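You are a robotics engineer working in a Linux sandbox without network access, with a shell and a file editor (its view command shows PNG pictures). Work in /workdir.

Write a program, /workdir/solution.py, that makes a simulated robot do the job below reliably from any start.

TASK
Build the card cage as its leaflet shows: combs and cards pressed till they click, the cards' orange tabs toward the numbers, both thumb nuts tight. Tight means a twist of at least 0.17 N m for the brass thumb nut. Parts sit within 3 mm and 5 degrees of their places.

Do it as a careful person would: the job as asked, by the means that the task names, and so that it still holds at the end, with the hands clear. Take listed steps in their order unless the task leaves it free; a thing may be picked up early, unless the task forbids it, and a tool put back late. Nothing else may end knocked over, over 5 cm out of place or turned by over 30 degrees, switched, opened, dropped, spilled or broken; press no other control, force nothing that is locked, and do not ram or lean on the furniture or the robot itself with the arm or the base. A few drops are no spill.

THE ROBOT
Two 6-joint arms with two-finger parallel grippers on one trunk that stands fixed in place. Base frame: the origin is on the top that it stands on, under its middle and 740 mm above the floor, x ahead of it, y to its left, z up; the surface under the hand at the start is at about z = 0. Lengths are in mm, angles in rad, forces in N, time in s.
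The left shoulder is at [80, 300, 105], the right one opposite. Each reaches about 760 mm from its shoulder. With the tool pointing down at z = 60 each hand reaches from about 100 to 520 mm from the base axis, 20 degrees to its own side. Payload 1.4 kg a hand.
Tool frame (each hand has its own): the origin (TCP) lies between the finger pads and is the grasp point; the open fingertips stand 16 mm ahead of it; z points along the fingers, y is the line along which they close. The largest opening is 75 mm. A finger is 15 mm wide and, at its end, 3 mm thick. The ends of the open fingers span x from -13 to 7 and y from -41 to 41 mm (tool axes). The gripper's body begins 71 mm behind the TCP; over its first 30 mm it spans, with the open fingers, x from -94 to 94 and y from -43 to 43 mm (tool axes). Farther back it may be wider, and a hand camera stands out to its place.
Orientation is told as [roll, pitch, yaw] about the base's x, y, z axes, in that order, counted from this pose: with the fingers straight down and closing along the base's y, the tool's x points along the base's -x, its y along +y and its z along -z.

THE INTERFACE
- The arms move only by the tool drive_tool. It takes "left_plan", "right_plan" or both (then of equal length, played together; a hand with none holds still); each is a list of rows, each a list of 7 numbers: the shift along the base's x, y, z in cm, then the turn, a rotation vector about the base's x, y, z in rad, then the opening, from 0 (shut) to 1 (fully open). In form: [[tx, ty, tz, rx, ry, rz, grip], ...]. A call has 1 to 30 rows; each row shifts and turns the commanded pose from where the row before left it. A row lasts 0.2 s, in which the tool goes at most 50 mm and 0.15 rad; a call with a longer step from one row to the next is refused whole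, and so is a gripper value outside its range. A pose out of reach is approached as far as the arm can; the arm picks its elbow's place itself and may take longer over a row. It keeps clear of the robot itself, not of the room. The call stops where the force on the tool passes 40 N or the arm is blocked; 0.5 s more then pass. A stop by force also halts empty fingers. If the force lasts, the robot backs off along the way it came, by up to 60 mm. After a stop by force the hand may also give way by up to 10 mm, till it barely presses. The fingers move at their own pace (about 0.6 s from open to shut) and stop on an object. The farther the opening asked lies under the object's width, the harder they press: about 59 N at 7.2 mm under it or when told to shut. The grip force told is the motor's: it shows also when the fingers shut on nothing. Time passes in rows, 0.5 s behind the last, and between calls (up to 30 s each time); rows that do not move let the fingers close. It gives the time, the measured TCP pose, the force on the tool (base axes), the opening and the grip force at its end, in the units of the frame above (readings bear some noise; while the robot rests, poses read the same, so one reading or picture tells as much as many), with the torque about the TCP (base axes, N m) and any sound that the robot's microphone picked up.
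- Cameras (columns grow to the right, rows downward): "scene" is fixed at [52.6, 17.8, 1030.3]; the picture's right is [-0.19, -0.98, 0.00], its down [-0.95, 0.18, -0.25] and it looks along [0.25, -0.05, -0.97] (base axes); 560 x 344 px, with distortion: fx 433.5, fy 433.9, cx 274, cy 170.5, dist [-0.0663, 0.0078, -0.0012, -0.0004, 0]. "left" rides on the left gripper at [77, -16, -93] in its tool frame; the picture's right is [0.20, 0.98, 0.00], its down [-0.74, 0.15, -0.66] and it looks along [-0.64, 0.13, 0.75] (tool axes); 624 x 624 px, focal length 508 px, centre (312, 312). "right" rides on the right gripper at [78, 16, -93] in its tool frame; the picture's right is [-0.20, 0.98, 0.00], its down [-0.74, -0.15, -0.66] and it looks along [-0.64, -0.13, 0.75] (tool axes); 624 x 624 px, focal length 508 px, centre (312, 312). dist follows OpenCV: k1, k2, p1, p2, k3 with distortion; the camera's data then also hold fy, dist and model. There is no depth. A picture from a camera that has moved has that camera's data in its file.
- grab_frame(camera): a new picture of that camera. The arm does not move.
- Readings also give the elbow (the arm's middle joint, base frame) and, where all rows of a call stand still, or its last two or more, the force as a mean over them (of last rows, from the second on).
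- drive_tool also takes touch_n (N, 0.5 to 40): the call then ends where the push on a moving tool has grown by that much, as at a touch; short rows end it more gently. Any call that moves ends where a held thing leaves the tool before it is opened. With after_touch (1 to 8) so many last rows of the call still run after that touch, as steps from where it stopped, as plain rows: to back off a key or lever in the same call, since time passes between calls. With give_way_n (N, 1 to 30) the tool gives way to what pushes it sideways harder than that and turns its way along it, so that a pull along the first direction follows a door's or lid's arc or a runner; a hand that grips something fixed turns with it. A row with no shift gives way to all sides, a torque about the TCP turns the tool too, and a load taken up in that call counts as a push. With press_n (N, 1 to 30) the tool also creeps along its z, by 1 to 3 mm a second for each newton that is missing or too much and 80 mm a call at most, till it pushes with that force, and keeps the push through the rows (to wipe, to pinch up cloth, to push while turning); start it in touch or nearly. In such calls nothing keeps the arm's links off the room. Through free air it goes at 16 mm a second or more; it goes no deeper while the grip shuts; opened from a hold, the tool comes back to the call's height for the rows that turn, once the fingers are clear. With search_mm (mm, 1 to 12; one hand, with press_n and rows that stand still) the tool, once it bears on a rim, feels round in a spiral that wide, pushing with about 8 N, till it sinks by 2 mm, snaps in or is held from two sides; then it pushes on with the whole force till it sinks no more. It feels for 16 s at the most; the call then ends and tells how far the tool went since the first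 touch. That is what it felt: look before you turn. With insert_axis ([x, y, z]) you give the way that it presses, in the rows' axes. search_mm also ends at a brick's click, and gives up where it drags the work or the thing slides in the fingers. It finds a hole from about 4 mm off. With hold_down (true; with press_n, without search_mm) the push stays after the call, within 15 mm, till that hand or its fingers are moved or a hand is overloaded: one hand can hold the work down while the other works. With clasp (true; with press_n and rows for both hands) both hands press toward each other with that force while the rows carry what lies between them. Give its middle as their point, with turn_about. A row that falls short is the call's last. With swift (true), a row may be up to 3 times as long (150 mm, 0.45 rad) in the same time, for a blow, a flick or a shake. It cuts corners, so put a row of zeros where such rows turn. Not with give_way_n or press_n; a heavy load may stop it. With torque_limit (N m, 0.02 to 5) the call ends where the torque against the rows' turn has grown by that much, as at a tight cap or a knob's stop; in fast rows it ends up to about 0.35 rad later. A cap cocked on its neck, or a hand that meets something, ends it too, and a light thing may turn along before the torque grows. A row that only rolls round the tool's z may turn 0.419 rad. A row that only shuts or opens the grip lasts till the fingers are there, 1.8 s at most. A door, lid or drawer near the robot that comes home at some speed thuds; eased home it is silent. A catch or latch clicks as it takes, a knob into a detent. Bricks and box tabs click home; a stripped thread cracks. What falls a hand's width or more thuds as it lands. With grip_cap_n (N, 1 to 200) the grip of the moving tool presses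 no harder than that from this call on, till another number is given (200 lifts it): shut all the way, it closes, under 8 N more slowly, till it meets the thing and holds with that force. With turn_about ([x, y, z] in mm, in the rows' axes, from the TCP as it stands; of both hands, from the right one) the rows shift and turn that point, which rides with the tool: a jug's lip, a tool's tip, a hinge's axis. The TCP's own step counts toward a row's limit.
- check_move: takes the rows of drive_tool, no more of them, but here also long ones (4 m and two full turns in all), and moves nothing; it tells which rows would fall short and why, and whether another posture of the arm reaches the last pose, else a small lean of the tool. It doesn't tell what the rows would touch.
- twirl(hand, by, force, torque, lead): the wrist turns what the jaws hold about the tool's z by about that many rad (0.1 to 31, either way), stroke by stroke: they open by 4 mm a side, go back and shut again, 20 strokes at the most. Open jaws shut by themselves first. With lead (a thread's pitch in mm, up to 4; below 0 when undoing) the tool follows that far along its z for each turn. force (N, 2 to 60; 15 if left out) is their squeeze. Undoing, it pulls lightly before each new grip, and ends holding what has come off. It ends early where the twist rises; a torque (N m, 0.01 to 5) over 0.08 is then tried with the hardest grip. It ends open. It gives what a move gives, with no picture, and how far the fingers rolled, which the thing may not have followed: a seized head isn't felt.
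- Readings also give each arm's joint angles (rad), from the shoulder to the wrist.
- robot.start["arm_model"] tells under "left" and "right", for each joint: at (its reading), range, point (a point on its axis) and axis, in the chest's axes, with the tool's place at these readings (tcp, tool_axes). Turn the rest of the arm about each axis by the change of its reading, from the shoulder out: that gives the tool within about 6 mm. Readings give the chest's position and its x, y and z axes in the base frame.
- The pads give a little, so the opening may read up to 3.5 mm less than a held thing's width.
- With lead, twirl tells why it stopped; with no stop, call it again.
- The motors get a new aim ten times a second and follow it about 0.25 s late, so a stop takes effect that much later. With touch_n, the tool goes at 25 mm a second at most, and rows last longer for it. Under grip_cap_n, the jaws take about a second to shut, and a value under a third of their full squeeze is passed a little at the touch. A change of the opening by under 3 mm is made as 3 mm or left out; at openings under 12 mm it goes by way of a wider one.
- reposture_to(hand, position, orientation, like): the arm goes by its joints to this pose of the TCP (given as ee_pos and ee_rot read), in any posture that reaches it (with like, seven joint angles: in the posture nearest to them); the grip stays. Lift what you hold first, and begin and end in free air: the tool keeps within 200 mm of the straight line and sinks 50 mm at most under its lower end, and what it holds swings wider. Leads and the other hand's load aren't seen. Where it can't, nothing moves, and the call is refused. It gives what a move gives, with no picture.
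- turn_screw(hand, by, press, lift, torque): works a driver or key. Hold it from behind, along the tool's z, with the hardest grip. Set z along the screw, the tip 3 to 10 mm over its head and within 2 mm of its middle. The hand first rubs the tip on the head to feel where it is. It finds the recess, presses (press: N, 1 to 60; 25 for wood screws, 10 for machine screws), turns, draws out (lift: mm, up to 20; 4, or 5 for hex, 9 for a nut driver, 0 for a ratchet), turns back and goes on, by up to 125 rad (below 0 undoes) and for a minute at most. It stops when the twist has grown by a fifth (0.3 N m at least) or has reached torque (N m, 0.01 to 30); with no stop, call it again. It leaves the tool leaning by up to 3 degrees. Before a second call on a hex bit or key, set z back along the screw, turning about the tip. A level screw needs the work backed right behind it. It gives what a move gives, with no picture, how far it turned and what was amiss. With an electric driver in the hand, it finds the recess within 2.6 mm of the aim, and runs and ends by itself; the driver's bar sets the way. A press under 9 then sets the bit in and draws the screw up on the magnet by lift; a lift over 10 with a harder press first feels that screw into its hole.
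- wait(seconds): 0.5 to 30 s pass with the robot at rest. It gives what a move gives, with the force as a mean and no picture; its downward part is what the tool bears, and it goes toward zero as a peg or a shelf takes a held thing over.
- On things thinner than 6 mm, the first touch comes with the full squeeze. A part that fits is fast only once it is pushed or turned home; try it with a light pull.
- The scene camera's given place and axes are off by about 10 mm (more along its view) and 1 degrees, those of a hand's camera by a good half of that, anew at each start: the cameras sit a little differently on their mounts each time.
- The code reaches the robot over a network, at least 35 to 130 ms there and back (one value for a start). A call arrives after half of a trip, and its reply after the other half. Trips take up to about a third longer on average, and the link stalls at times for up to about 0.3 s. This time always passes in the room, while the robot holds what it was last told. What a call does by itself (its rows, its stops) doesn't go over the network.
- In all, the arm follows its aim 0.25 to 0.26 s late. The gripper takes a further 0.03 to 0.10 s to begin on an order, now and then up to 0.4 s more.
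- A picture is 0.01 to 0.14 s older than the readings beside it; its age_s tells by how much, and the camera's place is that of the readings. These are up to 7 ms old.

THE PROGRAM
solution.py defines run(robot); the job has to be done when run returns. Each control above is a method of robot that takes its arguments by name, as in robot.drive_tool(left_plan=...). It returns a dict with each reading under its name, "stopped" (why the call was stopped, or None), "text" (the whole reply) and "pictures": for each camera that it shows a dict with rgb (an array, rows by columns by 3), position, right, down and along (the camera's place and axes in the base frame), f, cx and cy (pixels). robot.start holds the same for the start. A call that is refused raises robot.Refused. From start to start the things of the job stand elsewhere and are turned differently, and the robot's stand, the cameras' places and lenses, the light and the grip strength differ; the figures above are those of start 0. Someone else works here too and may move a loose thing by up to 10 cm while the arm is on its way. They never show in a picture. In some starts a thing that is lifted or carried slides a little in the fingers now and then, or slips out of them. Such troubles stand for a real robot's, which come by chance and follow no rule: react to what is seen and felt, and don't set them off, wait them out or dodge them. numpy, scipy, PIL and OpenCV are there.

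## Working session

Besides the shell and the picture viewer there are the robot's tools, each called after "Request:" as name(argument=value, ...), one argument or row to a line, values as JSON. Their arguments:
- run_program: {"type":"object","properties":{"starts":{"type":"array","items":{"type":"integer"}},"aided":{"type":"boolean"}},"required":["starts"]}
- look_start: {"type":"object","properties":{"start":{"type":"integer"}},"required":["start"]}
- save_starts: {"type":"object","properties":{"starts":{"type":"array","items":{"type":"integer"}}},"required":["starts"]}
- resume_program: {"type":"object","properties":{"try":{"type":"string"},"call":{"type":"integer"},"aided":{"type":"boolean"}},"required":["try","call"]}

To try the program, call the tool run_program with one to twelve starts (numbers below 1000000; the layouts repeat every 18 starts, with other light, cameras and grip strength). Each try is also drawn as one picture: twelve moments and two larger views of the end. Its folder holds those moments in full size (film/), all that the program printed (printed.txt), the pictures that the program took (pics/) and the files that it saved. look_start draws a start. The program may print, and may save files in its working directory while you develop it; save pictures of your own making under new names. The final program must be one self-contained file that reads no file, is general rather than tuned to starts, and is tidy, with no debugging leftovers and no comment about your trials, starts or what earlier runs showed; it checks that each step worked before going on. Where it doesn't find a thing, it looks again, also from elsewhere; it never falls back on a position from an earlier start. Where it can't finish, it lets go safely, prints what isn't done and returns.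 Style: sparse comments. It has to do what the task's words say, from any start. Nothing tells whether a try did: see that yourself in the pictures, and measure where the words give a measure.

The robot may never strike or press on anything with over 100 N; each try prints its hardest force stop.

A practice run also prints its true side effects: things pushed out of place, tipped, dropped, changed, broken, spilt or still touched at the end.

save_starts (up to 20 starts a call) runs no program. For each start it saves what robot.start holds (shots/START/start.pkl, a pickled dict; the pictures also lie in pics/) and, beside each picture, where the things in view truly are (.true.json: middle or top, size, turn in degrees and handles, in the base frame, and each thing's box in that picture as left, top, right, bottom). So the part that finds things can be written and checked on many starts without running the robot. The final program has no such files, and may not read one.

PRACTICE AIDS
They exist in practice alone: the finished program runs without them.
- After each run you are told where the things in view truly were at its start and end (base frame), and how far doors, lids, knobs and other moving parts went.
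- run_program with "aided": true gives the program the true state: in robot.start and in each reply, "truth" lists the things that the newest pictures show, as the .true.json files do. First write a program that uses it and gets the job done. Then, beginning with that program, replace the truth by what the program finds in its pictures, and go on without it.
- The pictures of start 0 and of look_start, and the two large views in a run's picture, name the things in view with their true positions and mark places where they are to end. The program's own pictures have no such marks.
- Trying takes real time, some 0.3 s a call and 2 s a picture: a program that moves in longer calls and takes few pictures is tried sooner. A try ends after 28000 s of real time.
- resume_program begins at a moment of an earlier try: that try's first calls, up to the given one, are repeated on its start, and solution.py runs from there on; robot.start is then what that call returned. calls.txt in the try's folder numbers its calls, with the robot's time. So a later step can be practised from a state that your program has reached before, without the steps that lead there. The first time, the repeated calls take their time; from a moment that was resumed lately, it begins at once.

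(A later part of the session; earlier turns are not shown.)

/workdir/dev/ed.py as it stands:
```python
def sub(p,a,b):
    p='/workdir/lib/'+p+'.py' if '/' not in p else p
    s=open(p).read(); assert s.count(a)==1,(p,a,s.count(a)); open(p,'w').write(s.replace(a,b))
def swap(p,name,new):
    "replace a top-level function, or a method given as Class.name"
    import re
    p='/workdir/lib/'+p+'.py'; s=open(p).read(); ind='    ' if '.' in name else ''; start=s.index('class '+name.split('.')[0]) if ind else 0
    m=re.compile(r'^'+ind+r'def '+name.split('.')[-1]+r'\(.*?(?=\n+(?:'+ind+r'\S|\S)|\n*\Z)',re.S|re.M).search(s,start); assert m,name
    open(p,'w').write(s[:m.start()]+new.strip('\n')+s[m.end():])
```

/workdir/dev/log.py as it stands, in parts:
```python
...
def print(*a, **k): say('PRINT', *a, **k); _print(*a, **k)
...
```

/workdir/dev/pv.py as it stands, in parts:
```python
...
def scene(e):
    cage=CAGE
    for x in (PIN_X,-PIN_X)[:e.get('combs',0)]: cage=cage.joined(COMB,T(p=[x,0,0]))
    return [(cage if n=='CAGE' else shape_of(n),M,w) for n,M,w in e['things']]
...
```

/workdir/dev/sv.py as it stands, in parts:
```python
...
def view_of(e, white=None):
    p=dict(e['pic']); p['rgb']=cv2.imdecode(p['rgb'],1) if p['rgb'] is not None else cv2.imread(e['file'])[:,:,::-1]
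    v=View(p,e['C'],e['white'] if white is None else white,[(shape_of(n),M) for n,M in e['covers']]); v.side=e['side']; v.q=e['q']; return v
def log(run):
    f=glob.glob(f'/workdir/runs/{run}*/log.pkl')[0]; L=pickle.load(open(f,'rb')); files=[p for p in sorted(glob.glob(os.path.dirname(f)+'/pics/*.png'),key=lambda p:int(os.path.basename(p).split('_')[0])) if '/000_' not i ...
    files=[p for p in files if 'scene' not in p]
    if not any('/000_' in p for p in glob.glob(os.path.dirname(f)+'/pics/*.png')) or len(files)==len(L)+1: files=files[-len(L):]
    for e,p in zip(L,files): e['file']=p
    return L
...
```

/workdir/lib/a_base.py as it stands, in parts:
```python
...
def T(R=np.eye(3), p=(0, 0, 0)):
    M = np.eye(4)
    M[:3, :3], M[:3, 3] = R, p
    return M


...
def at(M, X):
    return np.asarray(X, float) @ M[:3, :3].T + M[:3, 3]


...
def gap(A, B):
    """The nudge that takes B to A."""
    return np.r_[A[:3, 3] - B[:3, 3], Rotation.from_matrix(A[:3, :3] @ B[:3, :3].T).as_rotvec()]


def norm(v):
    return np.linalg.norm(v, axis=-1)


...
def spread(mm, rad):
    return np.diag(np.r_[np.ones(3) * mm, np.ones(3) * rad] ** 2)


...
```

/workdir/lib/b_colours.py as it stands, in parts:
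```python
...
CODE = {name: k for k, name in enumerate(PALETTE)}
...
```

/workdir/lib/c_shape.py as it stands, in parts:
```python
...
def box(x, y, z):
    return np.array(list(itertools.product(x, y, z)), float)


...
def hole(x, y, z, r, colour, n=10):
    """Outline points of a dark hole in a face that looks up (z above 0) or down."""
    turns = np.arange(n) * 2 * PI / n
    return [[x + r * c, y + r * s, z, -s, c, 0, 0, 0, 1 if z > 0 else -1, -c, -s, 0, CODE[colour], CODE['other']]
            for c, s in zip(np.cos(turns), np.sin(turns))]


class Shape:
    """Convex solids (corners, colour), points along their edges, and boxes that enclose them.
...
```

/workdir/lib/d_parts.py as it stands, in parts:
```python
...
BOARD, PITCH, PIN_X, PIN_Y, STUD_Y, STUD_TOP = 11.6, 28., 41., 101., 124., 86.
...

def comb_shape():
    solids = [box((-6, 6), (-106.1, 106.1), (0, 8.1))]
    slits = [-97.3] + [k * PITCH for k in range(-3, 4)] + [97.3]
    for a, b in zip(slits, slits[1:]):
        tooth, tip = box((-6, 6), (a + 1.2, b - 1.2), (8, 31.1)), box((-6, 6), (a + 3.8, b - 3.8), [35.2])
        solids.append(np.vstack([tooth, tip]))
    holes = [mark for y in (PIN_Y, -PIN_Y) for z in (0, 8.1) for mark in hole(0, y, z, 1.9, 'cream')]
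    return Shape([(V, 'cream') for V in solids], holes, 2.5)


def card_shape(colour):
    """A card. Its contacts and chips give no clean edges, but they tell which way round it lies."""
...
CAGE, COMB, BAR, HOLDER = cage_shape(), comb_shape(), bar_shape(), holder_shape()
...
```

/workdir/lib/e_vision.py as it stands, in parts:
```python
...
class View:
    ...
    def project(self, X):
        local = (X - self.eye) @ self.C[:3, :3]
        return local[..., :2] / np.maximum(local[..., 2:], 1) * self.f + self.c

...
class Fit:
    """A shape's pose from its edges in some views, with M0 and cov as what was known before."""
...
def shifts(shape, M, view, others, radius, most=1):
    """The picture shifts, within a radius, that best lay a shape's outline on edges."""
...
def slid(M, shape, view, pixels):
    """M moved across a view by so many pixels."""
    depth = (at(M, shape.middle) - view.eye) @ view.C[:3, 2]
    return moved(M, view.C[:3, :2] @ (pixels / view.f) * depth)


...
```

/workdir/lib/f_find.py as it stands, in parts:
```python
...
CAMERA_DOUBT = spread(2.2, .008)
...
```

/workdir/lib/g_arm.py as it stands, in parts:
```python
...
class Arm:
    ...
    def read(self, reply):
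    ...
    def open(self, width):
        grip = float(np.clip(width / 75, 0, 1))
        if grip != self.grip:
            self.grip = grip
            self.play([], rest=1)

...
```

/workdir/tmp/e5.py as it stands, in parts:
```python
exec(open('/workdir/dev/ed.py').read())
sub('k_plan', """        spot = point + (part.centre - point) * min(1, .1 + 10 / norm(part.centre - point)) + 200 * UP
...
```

View /workdir/tmp/a.png

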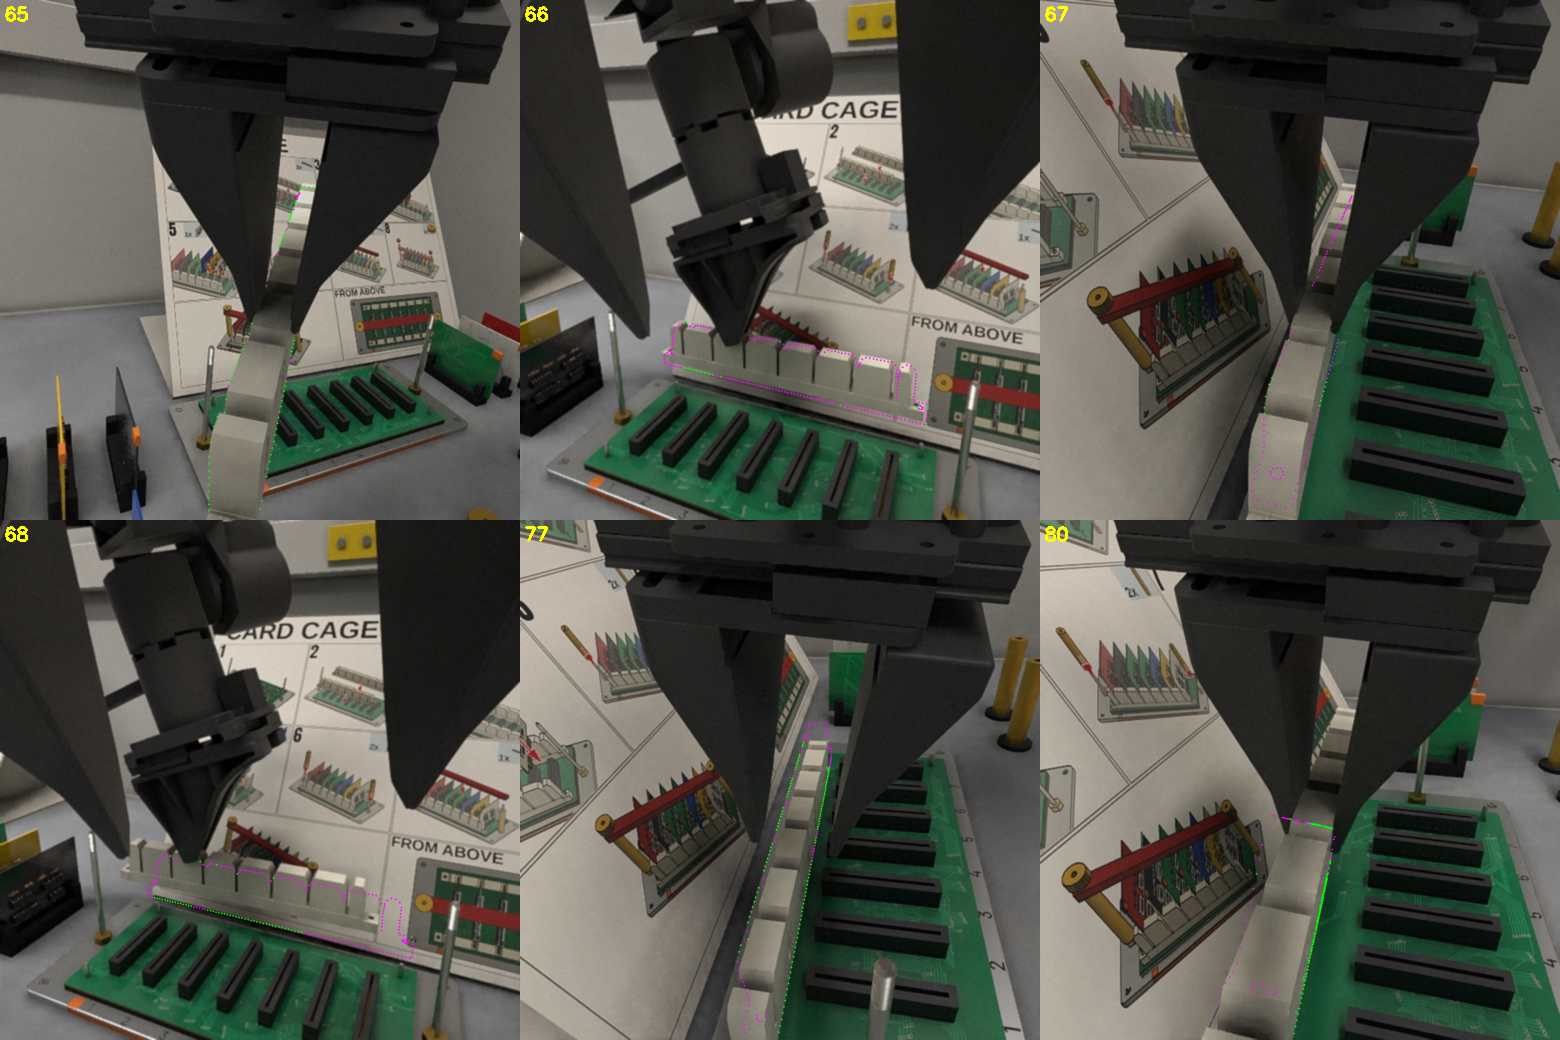

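```bash
cd /workdir && cat dev/dv.py | head -60; cat > dev/t1.py <<'EOF'
exec(open('/workdir/dev/pv.py').read())
L=log('055_start157'); e=L[66]; v=view_of(e); S=scene(e)
s,M=[(s,M) for s,M,w in S if w][0]; others=[(s,M) for s,M,w in S if not w]
cov=spread([3,9,7],[.15,.03,.03])+CAMERA_DOUBT
ims=[]
starts=[M]+[slid(M,s,v,x) for x in shifts(s,M,v,others,60,4)]
starts+=[starts[1]@T(p=[0,y,0]) for y in (28,-28)]
for st in starts:
    f=Fit(s,M,cov,[v],others,(16,9,5,3) if st is not M else (9,5,3),st)
    print(gap(st,M)[:3].round(1),f.found,f.count,(gap(f.M,M)*[1,1,1,57,57,57]).round(1))
    sc=4; im=cv2.resize(np.clip(v.rgb[:,:,::-1]*135,0,255).astype(np.uint8),None,fx=sc,fy=sc,interpolation=cv2.INTER_CUBIC)
    V,N,r,ww,P=f.trace[id(v)]
    for u,x in zip(V,ww): cv2.circle(im,tuple(np.rint((u+.5)*sc-.5).astype(int)),2,(0,255,0) if x>.5 else (255,0,255),-1)
    c=v.project(at(M,s.middle))*sc
    ims.append(np.ascontiguousarray(cv2.getRectSubPix(im,(1560,600),tuple(c))[::-1,::-1]))
cv2.imwrite('tmp/a.png',np.vstack(ims[:3]))
EOF
rm -f tmp/a.png; timeout 200 python3 dev/t1.py
```

```text
import pickle,sys,time,glob,os,json
def load(upto='z'):
    src=''.join(open(f).read() for f in sorted(glob.glob('/workdir/lib/*.py')) if os.path.basename(f)[0]<=upto)
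    src=src.replace("                    self.count += len(w)\n","                    self.count += len(w); self.trace[id(view)] = (V, N, r, w, P)\n").replace("np.linalg.inv(cov)\n        for R in reach","np.linalg.inv(cov); self.trace = {}\n        for R in reach")
    return src
def bind(shape):
    out=[]
    for P,t in zip(shape.P,shape.tangent):
        found=None
        for k,(V,_) in enumerate(shape.solids):
            d=V-P; al=d@t; on=np.nonzero(np.linalg.norm(d-al[:,None]*t,axis=1)<1e-4)[0]
            lo=[j for j in on if al[j]<0]; hi=[j for j in on if al[j]>0]
            if lo and hi: found=(k,lo[0],hi[0],-al[lo[0]]/(al[hi[0]]-al[lo[0]])); break
        out.append(found)
    return out
def refine(make,g,free,items,rounds=3,reach=(6,3),step=3.):
    "make(g)->(solids,marks); items: list of [M,M0,cov,views,others]"
    g=np.array(g,float)
    for it in range(rounds):
        sh=Shape(*make(g),step=step); bd=bind(sh); key={tuple(p):k for k,p in enumerate(sh.P)}
        def pts(g):
            S,K=make(g); return np.array([K[n][:3] if n<len(K) else S[b[0]][0][b[1]]*(1-b[3])+S[b[0]][0][b[2]]*b[3] for n,b in enumerate(bd)])
        dP=[(pts(g+np.eye(len(g))[j]*.01)-sh.P)/.01 for j in free]
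        H=np.eye(len(free))*1e-1; b=np.zeros(len(free)); allr=[]; sh_=[]
        for item in items:
            f=Fit(sh,item[1],item[2],item[3],item[4],reach=reach,start=item[0]); item[0]=M=f.M; item[5:]=[f]; sh_.append(f.share)
            Js=[];rs=[]
            for view in item[3]:
                if id(view) not in f.trace: continue
                V,N,r,w,P=f.trace[id(view)]; idx=[key[tuple(p)] for p in P]; X=at(M,P)
                G=np.stack([((view.project(X+.1*e)-view.project(X))*N).sum(1)*10 for e in np.eye(3)],1)
                J=np.hstack([G,np.cross(X-M[:3,3],G),np.stack([(d[idx]@M[:3,:3].T*G).sum(1) for d in dP],1)])
                Js.append(J*np.sqrt(w)[:,None]); rs.append(r*np.sqrt(w)); allr+=list(r[w>.5])
            if not Js: continue
            J=np.vstack(Js); r=np.concatenate(rs); A=J.T@J; c=J.T@r
            W=np.linalg.inv(item[2])*2.4; K=np.linalg.inv(A[:6,:6]+W); c[:6]-=W@gap(M,item[1])
            H+=A[6:,6:]-A[6:,:6]@K@A[:6,6:]; b+=c[6:]-A[6:,:6]@K@c[:6]
        g[free]+=np.linalg.solve(H,b); print(it,g,len(allr),np.std(allr).round(3),np.mean(sh_).round(2))
    print('sd',np.sqrt(np.diag(np.linalg.inv(H)))*.5)
    return g
def draw(view,fits,flip=True,scale=2):
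    im=np.clip(view.rgb[:,:,::-1]*120,0,255).astype(np.uint8); im=cv2.resize(im,None,fx=scale,fy=scale)
    for f in fits:
        if id(view) in f.trace:
            V,N,r,w,P=f.trace[id(view)]
            for v,k in zip(V,w): cv2.circle(im,tuple(np.rint((v+.5)*scale-.5).astype(int)),scale//2+1,(0,255,255) if k>.5 else (255,0,255),-1)
    return np.ascontiguousarray(im[::-1,::-1]) if flip else im
def tile(ims,cols,size,out='/workdir/tmp/a.png',labels=None):
    R=[]
    for k,im in enumerate(ims):
        h,w=im.shape[:2]; f=size/max(h,w)
        im=cv2.resize(im,(round(w*f),round(h*f)),interpolation=cv2.INTER_AREA if f<1 else cv2.INTER_CUBIC)
        im=cv2.copyMakeBorder(im,0,size-im.shape[0],0,size-im.shape[1],0)
        if labels is not None: cv2.putText(im,str(labels[k]),(4,20),0,0.6,(0,255,255),2)
        R.append(im)
    while len(R)%cols: R.append(np.zeros_like(R[0]))
    cv2.imwrite(out,np.vstack([np.hstack(R[k:k+cols]) for k in range(0,len(R),cols)]))
exec(load(os.environ.get('UPTO','z')))
np.set_printoptions(precision=2,suppress=True,linewidth=200)
[0. 0. 0.] 72 207 [-8.6  0.   5.  -0.8  2.4 -3.2]
[-2.8  0.2 -8.6] 102 209 [-17.8   0.5   3.1  -0.7   1.5  -2.5]
[  2.5 -15.6 -12.2] 112 252 [ -3.4 -21.9  -8.    3.1  -0.4   2.5]
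[  6.3 -26.5 -14.6] 108 221 [ -1.2 -23.6  -9.7  -1.2  -0.5  -3.1]
[-6.1  9.9 -6.2] 100 220 [-12.8   2.4  -0.7   0.8   0.5  -0.6]
[-3.3 28.2 -8.5] 85 193 [-18.5  27.4   3.8  -1.    1.8  -2.8]
[ -2.3 -27.8  -8.6] 112 227 [ -1.3 -23.1  -9.6   0.   -0.3  -1.5]
```

View /workdir/tmp/a.png

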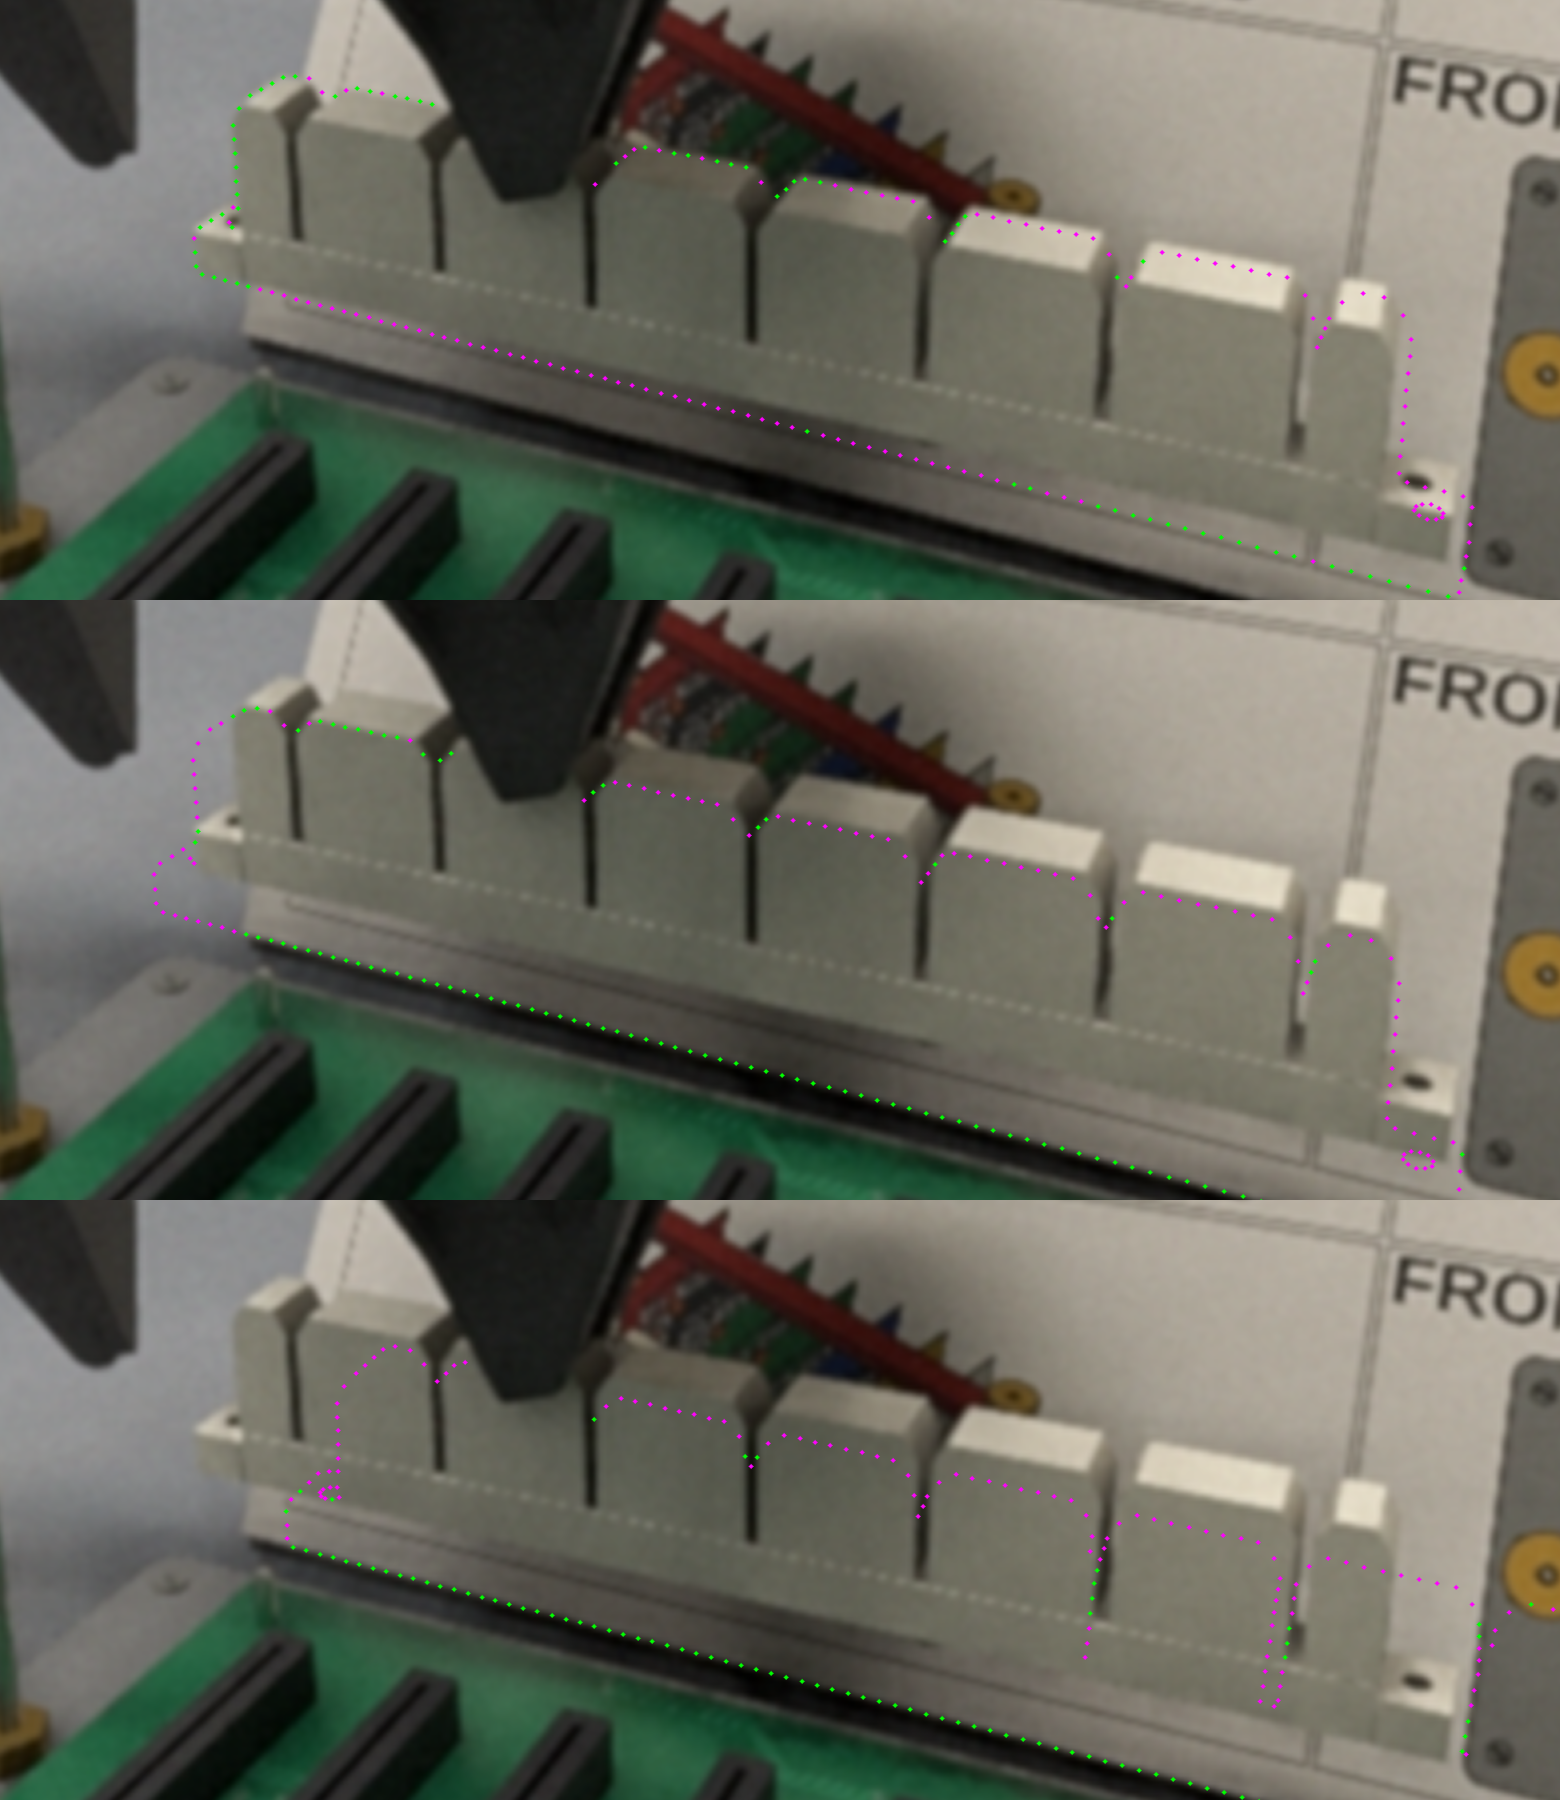

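```bash
cd /workdir && cp -r lib bak_lib_0120 && cat > dev/e1.py <<'EOF'
exec(open('/workdir/dev/ed.py').read())
swap('d_parts','comb_shape','''def comb_shape():
    solids = [box((-6, 6), (-106.1, 106.1), (0, 8.1))]
    slits = [-97.3] + [k * PITCH for k in range(-3, 4)] + [97.3]
    for a, b in zip(slits, slits[1:]):
        tooth, tip = box((-6, 6), (a + 1.2, b - 1.2), (8, 31.1)), box((-6, 6), (a + 3.8, b - 3.8), [35.2])
        solids.append(np.vstack([tooth, tip]))
    holes = [mark for y in (PIN_Y, -PIN_Y) for z in (0, 8.1) for mark in hole(0, y, z, 1.9, 'cream')]
    shadows = [[6 * face, y + 1.2 * side, z, 0, 0, 1, face, 0, 0, 0, -side, 0, CODE['other'], CODE['black']]
               for face, side, y, z in itertools.product((1, -1), (1, -1), slits[1:-1], range(11, 30, 4))]
    return Shape([(V, 'cream') for V in solids], holes + shadows, 2.5)
''')
EOF
python3 dev/e1.py; timeout 200 python3 dev/t1.py
cat > dev/t2.py <<'EOF'
exec(open('/workdir/dev/pv.py').read())
rows=[]
for run in sys.argv[1:]:
    L=log(run)
    for k,e in enumerate(L):
        S=scene(e); w=[(s,M) for s,M,x in S if x]
        if not w or w[0][0] is not COMB: continue
        v=view_of(e); s,M=w[0]; others=[(a,b) for a,b,x in S if not x]
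        f=Fit(s,M,CAMERA_DOUBT,[v],others,(9,5,3))
        if id(v) not in f.trace: continue
        V,N,r,ww,P=f.trace[id(v)]
        m=(np.abs(np.abs(P[:,0])-6)<1e-6)&np.isin(P[:,2],range(11,30,4))
        if m.sum()>10: print(run[-3:],k,e['side'][0],e['held'],'sil %d/%d slit %d/%d'%((ww[~m]>.5).sum(),(~m).sum(),(ww[m]>.5).sum(),m.sum()),'dist %.0f'%norm(v.eye-at(M,s.middle)), 'res %.2f'%np.mean(r[m&(ww>.5)]) if (m&(ww>.5)).any() else '')
EOF
timeout 500 python3 dev/t2.py 055_start157 055_start146 055_start150
```

```text
[0. 0. 0.] 237 286 [ 0.4  2.4  1.9  0.2 -0.9  0.1]
[-3.   1.5 -7.4] 126 294 [-0.8  2.6 -9.9  0.9  0.3 -0.4]
[-0.3  2.7  2.4] 242 289 [ 0.4  2.4  1.8  0.2 -1.   0.1]
[  4.8 -23.  -14.6] 123 310 [  4.9 -22.7 -14.4   2.    0.6   1.2]
[  2.5 -15.6 -12.2] 129 318 [  4.8 -22.6 -14.3   2.4   0.7   1.7]
[-3.5 29.5 -7.3] 98 269 [-4.1 28.6 -7.1  0.2  0.4 -1.3]
[ -2.5 -26.5  -7.4] 123 310 [  4.9 -22.7 -14.4   2.    0.6   1.2]
157 51 r None sil 146/153 slit 39/60 dist 169 res 0.31
157 52 r None sil 149/149 slit 41/60 dist 142 res 0.29
157 53 r comb sil 87/87 slit 39/60 dist 128 res 0.25
157 54 r comb sil 84/87 slit 19/60 dist 128 res 0.29
157 59 r None sil 9/123 slit 3/50 dist 152 res 0.01
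157 60 r None sil 10/122 slit 4/50 dist 123 res -0.36
157 62 r None sil 3/227 slit 17/70 dist 245 res 0.31
157 63 r None sil 2/205 slit 13/70 dist 316 res -0.25
157 64 r None sil 176/192 slit 63/68 dist 298 res 0.09
157 66 r None sil 184/219 slit 56/70 dist 335 res 0.17
157 68 r None sil 102/226 slit 5/70 dist 336 res 0.10
157 70 r None sil 93/225 slit 48/70 dist 337 res 0.17
157 72 r None sil 92/223 slit 38/70 dist 336 res -0.03
157 74 r None sil 75/217 slit 58/70 dist 344 res 0.16
157 76 r None sil 27/155 slit 29/58 dist 350 res 0.14
157 82 r None sil 7/115 slit 6/48 dist 148 res -0.11
157 83 r None sil 8/116 slit 2/48 dist 122 res 0.19
157 85 r None sil 10/196 slit 7/67 dist 244 res 0.33
157 86 r None sil 12/202 slit 9/68 dist 320 res -0.38
157 87 r None sil 113/120 slit 42/58 dist 309 res 0.10
157 90 r None sil 74/95 slit 17/34 dist 136 res 0.24
157 91 r None sil 73/100 slit 10/34 dist 109 res 0.25
157 92 r comb sil 63/76 slit 14/40 dist 91 res 0.18
157 93 r comb sil 71/73 slit 17/40 dist 91 res 0.12
157 97 r None sil 53/216 slit 46/70 dist 334 res 0.16
157 99 r None sil 167/212 slit 58/69 dist 340 res 0.14
157 101 r None sil 188/211 slit 49/68 dist 340 res 0.12
157 103 r None sil 125/163 slit 57/67 dist 348 res 0.11
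157 105 r None sil 141/179 slit 55/70 dist 348 res 0.11
157 107 l None sil 95/99 slit 40/40 dist 150 res 0.14
157 108 l None sil 101/103 slit 40/40 dist 121 res 0.13
157 109 l comb sil 75/76 slit 40/40 dist 103 res 0.12
157 110 l comb sil 67/76 slit 16/40 dist 103 res 0.06
157 114 l None sil 148/151 slit 29/61 dist 431 res -0.14
157 116 l None sil 172/176 slit 38/61 dist 439 res -0.15
157 118 l None sil 161/165 slit 40/58 dist 447 res -0.16
157 120 l None sil 192/197 slit 57/65 dist 446 res -0.17
146 55 l None sil 198/210 slit 59/66 dist 350 res 0.11
146 57 l None sil 190/212 slit 57/64 dist 356 res 0.09
146 59 l None sil 194/213 slit 56/64 dist 356 res 0.08
146 61 l None sil 121/165 slit 56/64 dist 364 res 0.08
146 63 l None sil 141/177 slit 66/70 dist 364 res 0.06
146 68 l None sil 144/145 slit 43/64 dist 333 res 0.03
146 70 l None sil 177/178 slit 48/64 dist 341 res 0.01
146 72 l None sil 175/176 slit 40/63 dist 341 res 0.04
146 74 l None sil 163/166 slit 51/63 dist 348 res -0.02
146 76 l None sil 184/185 slit 56/70 dist 350 res -0.02
150 51 r None sil 140/212 slit 48/67 dist 347 res 0.15
150 53 r None sil 169/210 slit 47/65 dist 355 res 0.10
150 55 r None sil 131/163 slit 54/64 dist 363 res 0.00
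150 57 r None sil 143/169 slit 58/70 dist 361 res -0.03
150 62 r None sil 132/157 slit 40/64 dist 332 res 0.25
150 64 r None sil 147/168 slit 40/64 dist 338 res 0.25
150 66 r None sil 186/198 slit 41/64 dist 346 res 0.23
150 68 r None sil 197/211 slit 44/70 dist 347 res 0.23
```

```bash
cd /workdir && grep -n "PRINT\|CHECKPOINT" runs/055_start148/dev.txt | head -12; awk '/CHECKPOINT 0/,/PRINT/' runs/055_start148/dev.txt | grep -v "^    refine\|drive_tool \['head pan, tilt: \[[-0-9., ]*\]'\]" | cut -c1-170 | head -70
```

```text
119:CHECKPOINT -1 call 136 time 334.1
164:CHECKPOINT 0 call 183 time 422.6
297:PRINT trying again: the comb is not home yet
382:PRINT trying again: the comb is not home yet
468:PRINT trying again: the comb is not home yet
479:PRINT trying again: the comb is not where it was
601:CHECKPOINT 1 call 455 time 881.5
633:CHECKPOINT 2 call 497 time 933.9
685:CHECKPOINT 3 call 546 time 998.3
729:CHECKPOINT 4 call 590 time 1056.4
772:CHECKPOINT 5 call 628 time 1109.3
811:CHECKPOINT 6 call 681 time 1175.5
CHECKPOINT 0 call 183 time 422.6
real time 607 cpu 120
> fit [183] t=423 real=607 comb [ 163. -194.    7.] 
> take [183] t=423 real=609 comb [ 163. -194.    7.] l 0.8 G[-13 -50  18] z[0.9 0.5 0. ] sp14
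> reach_for [184] t=427 real=611 comb [ 163. -194.    7.] l 0.8 G[-13 -50  18] z[0.9 0.5 0. ] sp14
  pic 67 [187] left comb 116/172 [-8.9 -4.1  0.9 -0.5  0.2  0.3]  
  pic 68 [192] left comb 117/184 [-3.3 -1.9  1.1 -0.1  0.6 -0.3]  
< reach_for widths [34.3, 74.9] [ 154.3 -198.9    7.9]
      truth guide comb [158.0, -247.0, 6.0] -89.0 90
  pic 69 [200] left comb 65/128 [ 0.9  0.9 -2.   1.8 -0.1  0.4]  
< take widths [34.3, 74.9] [ 155.4 -198.6   42.8]
      truth guide comb [158.0, -246.0, 41.0] -89.0 90
> hand_over [200] t=445 real=627 comb [ 155. -199.   43.]  r 0.6 G[ 0 -3 35] z[ 0.   0.2 -1. ] sp20
  pic 70 [202] left comb None cage 
  pic 70 [202] left comb None cage 
> reach_for [202] t=452 real=637 comb [371.  85. 163.] r 0.6 G[ 0 -3 35] z[ 0.   0.2 -1. ] sp20
  pic 71 [205] right comb 60/86 [2.2 3.3 0.2 2.3 1.7 2. ] cage 
  pic 72 [208] right comb None cage 
< reach_for widths [34.3, 11.2] [372.1  87.9 161.3]
      truth guide comb [421.0, 87.0, 152.0] 6.0 55
  pic 73 [218] right comb 46/67 [ 2.2 -2.9  0.7 -0.5 -1.5 -2.5] cage 
< hand_over widths [55.3, 11.2] [374.7  85.9 161.4]
      truth guide comb [421.0, 86.0, 152.0] 6.0 55
> insert [218] t=473 real=664 right 
  pic 75 [223] right comb 55/67 [  0.  -14.1   0.7   1.   -0.1   0.2] cage err [ -0.1 -14.1  25.6   1.    0.1  -0.3]
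  pic 74 [223] left comb None cage err [ -0.1 -14.1  25.6   1.    0.1  -0.3]
  pic 77 [229] right comb 55/68 [-0.1 -0.3  0.3 -0.1 -0.   0. ] cage err [ 1.3 -1.5 15.6 -0.3 -0.1 -0.3]
  pic 76 [229] left comb None cage err [ 1.3 -1.5 15.6 -0.3 -0.1 -0.3]
  pic 79 [233] right comb 54/68 [-0.  -0.2  0.2 -0.  -0.   0. ] cage err [ 0.   0.1 15.2 -0.2  0.1 -0.1]
  pic 78 [233] left comb None cage err [ 0.   0.1 15.2 -0.2  0.1 -0.1]
> enter [233] t=500 real=711  
   [234] right drive_tool ["stopped in row 5 (right hand): the force on the tool changed by as much as was asked; the commanded pose now lies on the row's line, as far al
  pic 81 [236] right comb 53/67 [-0.1 -0.2  0.   0.2  0.   0. ] cage err [-0.8 -0.8 10.3  0.2  0.4 -0.1]
  pic 80 [236] left comb None cage err [-0.8 -0.8 10.3  0.2  0.4 -0.1]
   [240] right drive_tool ["stopped in row 3 (right hand): the force on the tool changed by as much as was asked; the commanded pose now lies on the row's line, as far al
  pic 83 [242] right comb 55/67 [-0.  -0.   0.   0.2  0.   0. ] cage err [ 1.1  0.5  9.9  0.3 -0.   0. ]
  pic 82 [242] left comb None cage err [ 1.1  0.5  9.9  0.3 -0.   0. ]
   [246] right drive_tool ["stopped in row 6 (right hand): the force on the tool changed by as much as was asked; the commanded pose now lies on the row's line, as far al
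  pic 85 [248] right comb 33/65 [-0.3 -0.4 -0.6  0.1 -0.1 -0.2] cage err [ 0.2 -1.6  4.5 -0.1  0.1 -0.4]
  pic 84 [248] left comb None cage err [ 0.2 -1.6  4.5 -0.1  0.1 -0.4]
< enter widths [74.9, 11.2] [372.7 -58.6  33.7]
      truth guide comb [377.0, -5.0, 38.0] 90.0 4
      truth guide comb [459.0, -60.0, 30.0] -90.0 0
    push 10 F [ 1.3  1.9 14.2] T [ 0.07  0.04 -0.04] [-0.7 -2.3  2.7 -0.   0.3 -0.5]
    push 16 F [ 1.4  0.3 15.7] T [-0.05  0.06  0.  ] [-1.  -1.2  2.3  0.2  0.4 -0.4]
    push 22 F [ 1.1 -0.2 22.7] T [0.02 0.07 0.01] [-1.2 -1.2  1.7  0.1  0.5 -0.3]
    push 26 F [-1.7 -3.8 21.3] T [ 0.23 -0.03  0.  ] [-1.4 -0.6  1.3  0.2  0.7 -0.3]
    push 30 F [-0.9 -1.2 26. ] T [-0.07 -0.09  0.01] [-3.1 -3.5 -3.8 -0.1  1.3 -0.5]
    push 34 F [-1.1 -1.6 33.4] T [ 0.11 -0.15  0.02] [-4.5 -2.8 -5.5 -0.2  1.7 -0.4]
    push 37 F [ 0.1  0.1 38.3] T [-0.07 -0.17  0.05] [-4.8 -3.  -6.2 -0.1  1.9 -0.4]
    push 40 F [-0.7 -4.  38.2] T [ 0.07 -0.16  0.11] [-5.3 -1.9 -6.3  0.2  2.1 -0.3]
   [257] right drive_tool ['stopped in row 2 (right hand): the force on the tool passed its limit at 43 N (the readings are from after the stop); the commanded pose is no
    push 46 F [-1.7 -1.7 14.1] T [ 0.13 -0.02  0.03] [-1.3 -1.3  2.   0.7  0.8 -0.4]
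    push 3 F [ 1.1 -0.3  4.8] T [ 0.2   0.03 -0.03] [-1.2 -1.2  3.4  0.7  0.7 -0.3]
  pic 86 [263] left comb 110/203 [ 0.1 -0.1  0.4  3.3  0.3 -1.4] cage err [ 0.1 -0.1  3.8  3.2  0.3 -1.4]
  pic 87 [263] right comb 82/95 [ 0.1 -0.2 -0.1  0.5  0.3  0.8] cage err [ 0.2 -0.3  3.7  3.7  0.7 -0.6]
< insert widths [74.9, 19.2] [372.8 -58.5  32.9]
      truth guide comb [377.0, -5.0, 37.0] 90.0 4
      truth guide comb [459.0, -60.0, 30.0] -90.0 0
< fit TROUBLE the comb is not home yet
> recover [263] t=550 real=784
PRINT trying again: the comb is not home yet
```

```bash
cd /workdir && cat > dev/s1.py <<'EOF'
import re,glob,sys,collections
st=collections.defaultdict(lambda:[0,0,0,0]); 
for f in sorted(sum([glob.glob('runs/%s_*/dev.txt'%r) for r in sys.argv[1:]],[])):
    cur=None
    for n,l in enumerate(open(f)):
        if l.startswith('> insert'): cur=dict(side=l.split()[-1],pics={},n=n)
        elif cur and l.startswith('  pic'):
            m=re.match(r'  pic (\d+) \[\d+\] (\w+) (.*?) (None|\d+/\d+)',l)
            if m: cur['name']=m[3]; cur['pics'][int(m[1])]=(m[2]==cur['side'],m[4])
        elif cur and l.startswith('< insert') and 'name' in cur:
            o=[v[1] for k,v in sorted(cur['pics'].items()) if not v[0]]
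            s=st[cur['name']]; s[0]+=1; s[1]+=not o
            if o and o[0]=='None': s[2]+=1; print(f[5:17],cur['n'],cur['name'],o)
            if o and all(x=='None' for x in o[:2]): s[3]+=1
            cur=None
for k,v in st.items(): print(k,v)
EOF
python3 dev/s1.py 050 052 055
```

```text
050_start64/ 741 pillar ['None', '21/21', '42/42', '16/16', 'None', '44/44']
050_start64/ 864 nut ['None', 'None', 'None', '51/60']
050_start67/ 914 nut ['None', 'None', 'None', 'None', 'None', '47/54']
050_start71/ 863 nut ['None', '13/14', '14/18', '16/18', '52/58']
050_start78/ 771 nut ['None', 'None', 'None', '48/54']
052_start118 688 pillar ['None', '20/21', '44/44', '16/16', 'None', '41/45']
052_start118 805 nut ['None', 'None', 'None', 'None']
052_start123 695 pillar ['None', '24/25', '22/23', '46/47', '18/18', 'None', '44/47']
052_start123 824 nut ['None', '14/14', 'None', 'None', '43/58']
052_start91/ 865 nut ['None', '12/12', '12/14', 'None', '55/59']
052_start95/ 856 nut ['None', 'None', 'None', '51/60']
052_start99/ 861 pillar ['None', '23/23', '43/43', '16/16', 'None', '40/43']
055_start144 904 nut ['None', '12/16', '13/14', 'None', '52/59']
055_start148 210 comb ['None', 'None', 'None', 'None', 'None', 'None', '110/203']
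055_start148 317 comb ['None', 'None', 'None', '92/183', '110/213']
055_start148 402 comb ['None', 'None', 'None', '97/179', 'None']
055_start157 1688 nut ['None', 'None', 'None', '54/58']
comb [53, 0, 3, 3]
red card [24, 0, 0, 0]
black card [24, 0, 0, 0]
green card [50, 0, 0, 0]
blue card [28, 0, 0, 0]
yellow card [39, 7, 0, 0]
white card [24, 0, 0, 0]
pillar [48, 2, 4, 0]
bar [24, 0, 0, 0]
nut [52, 6, 10, 6]
```

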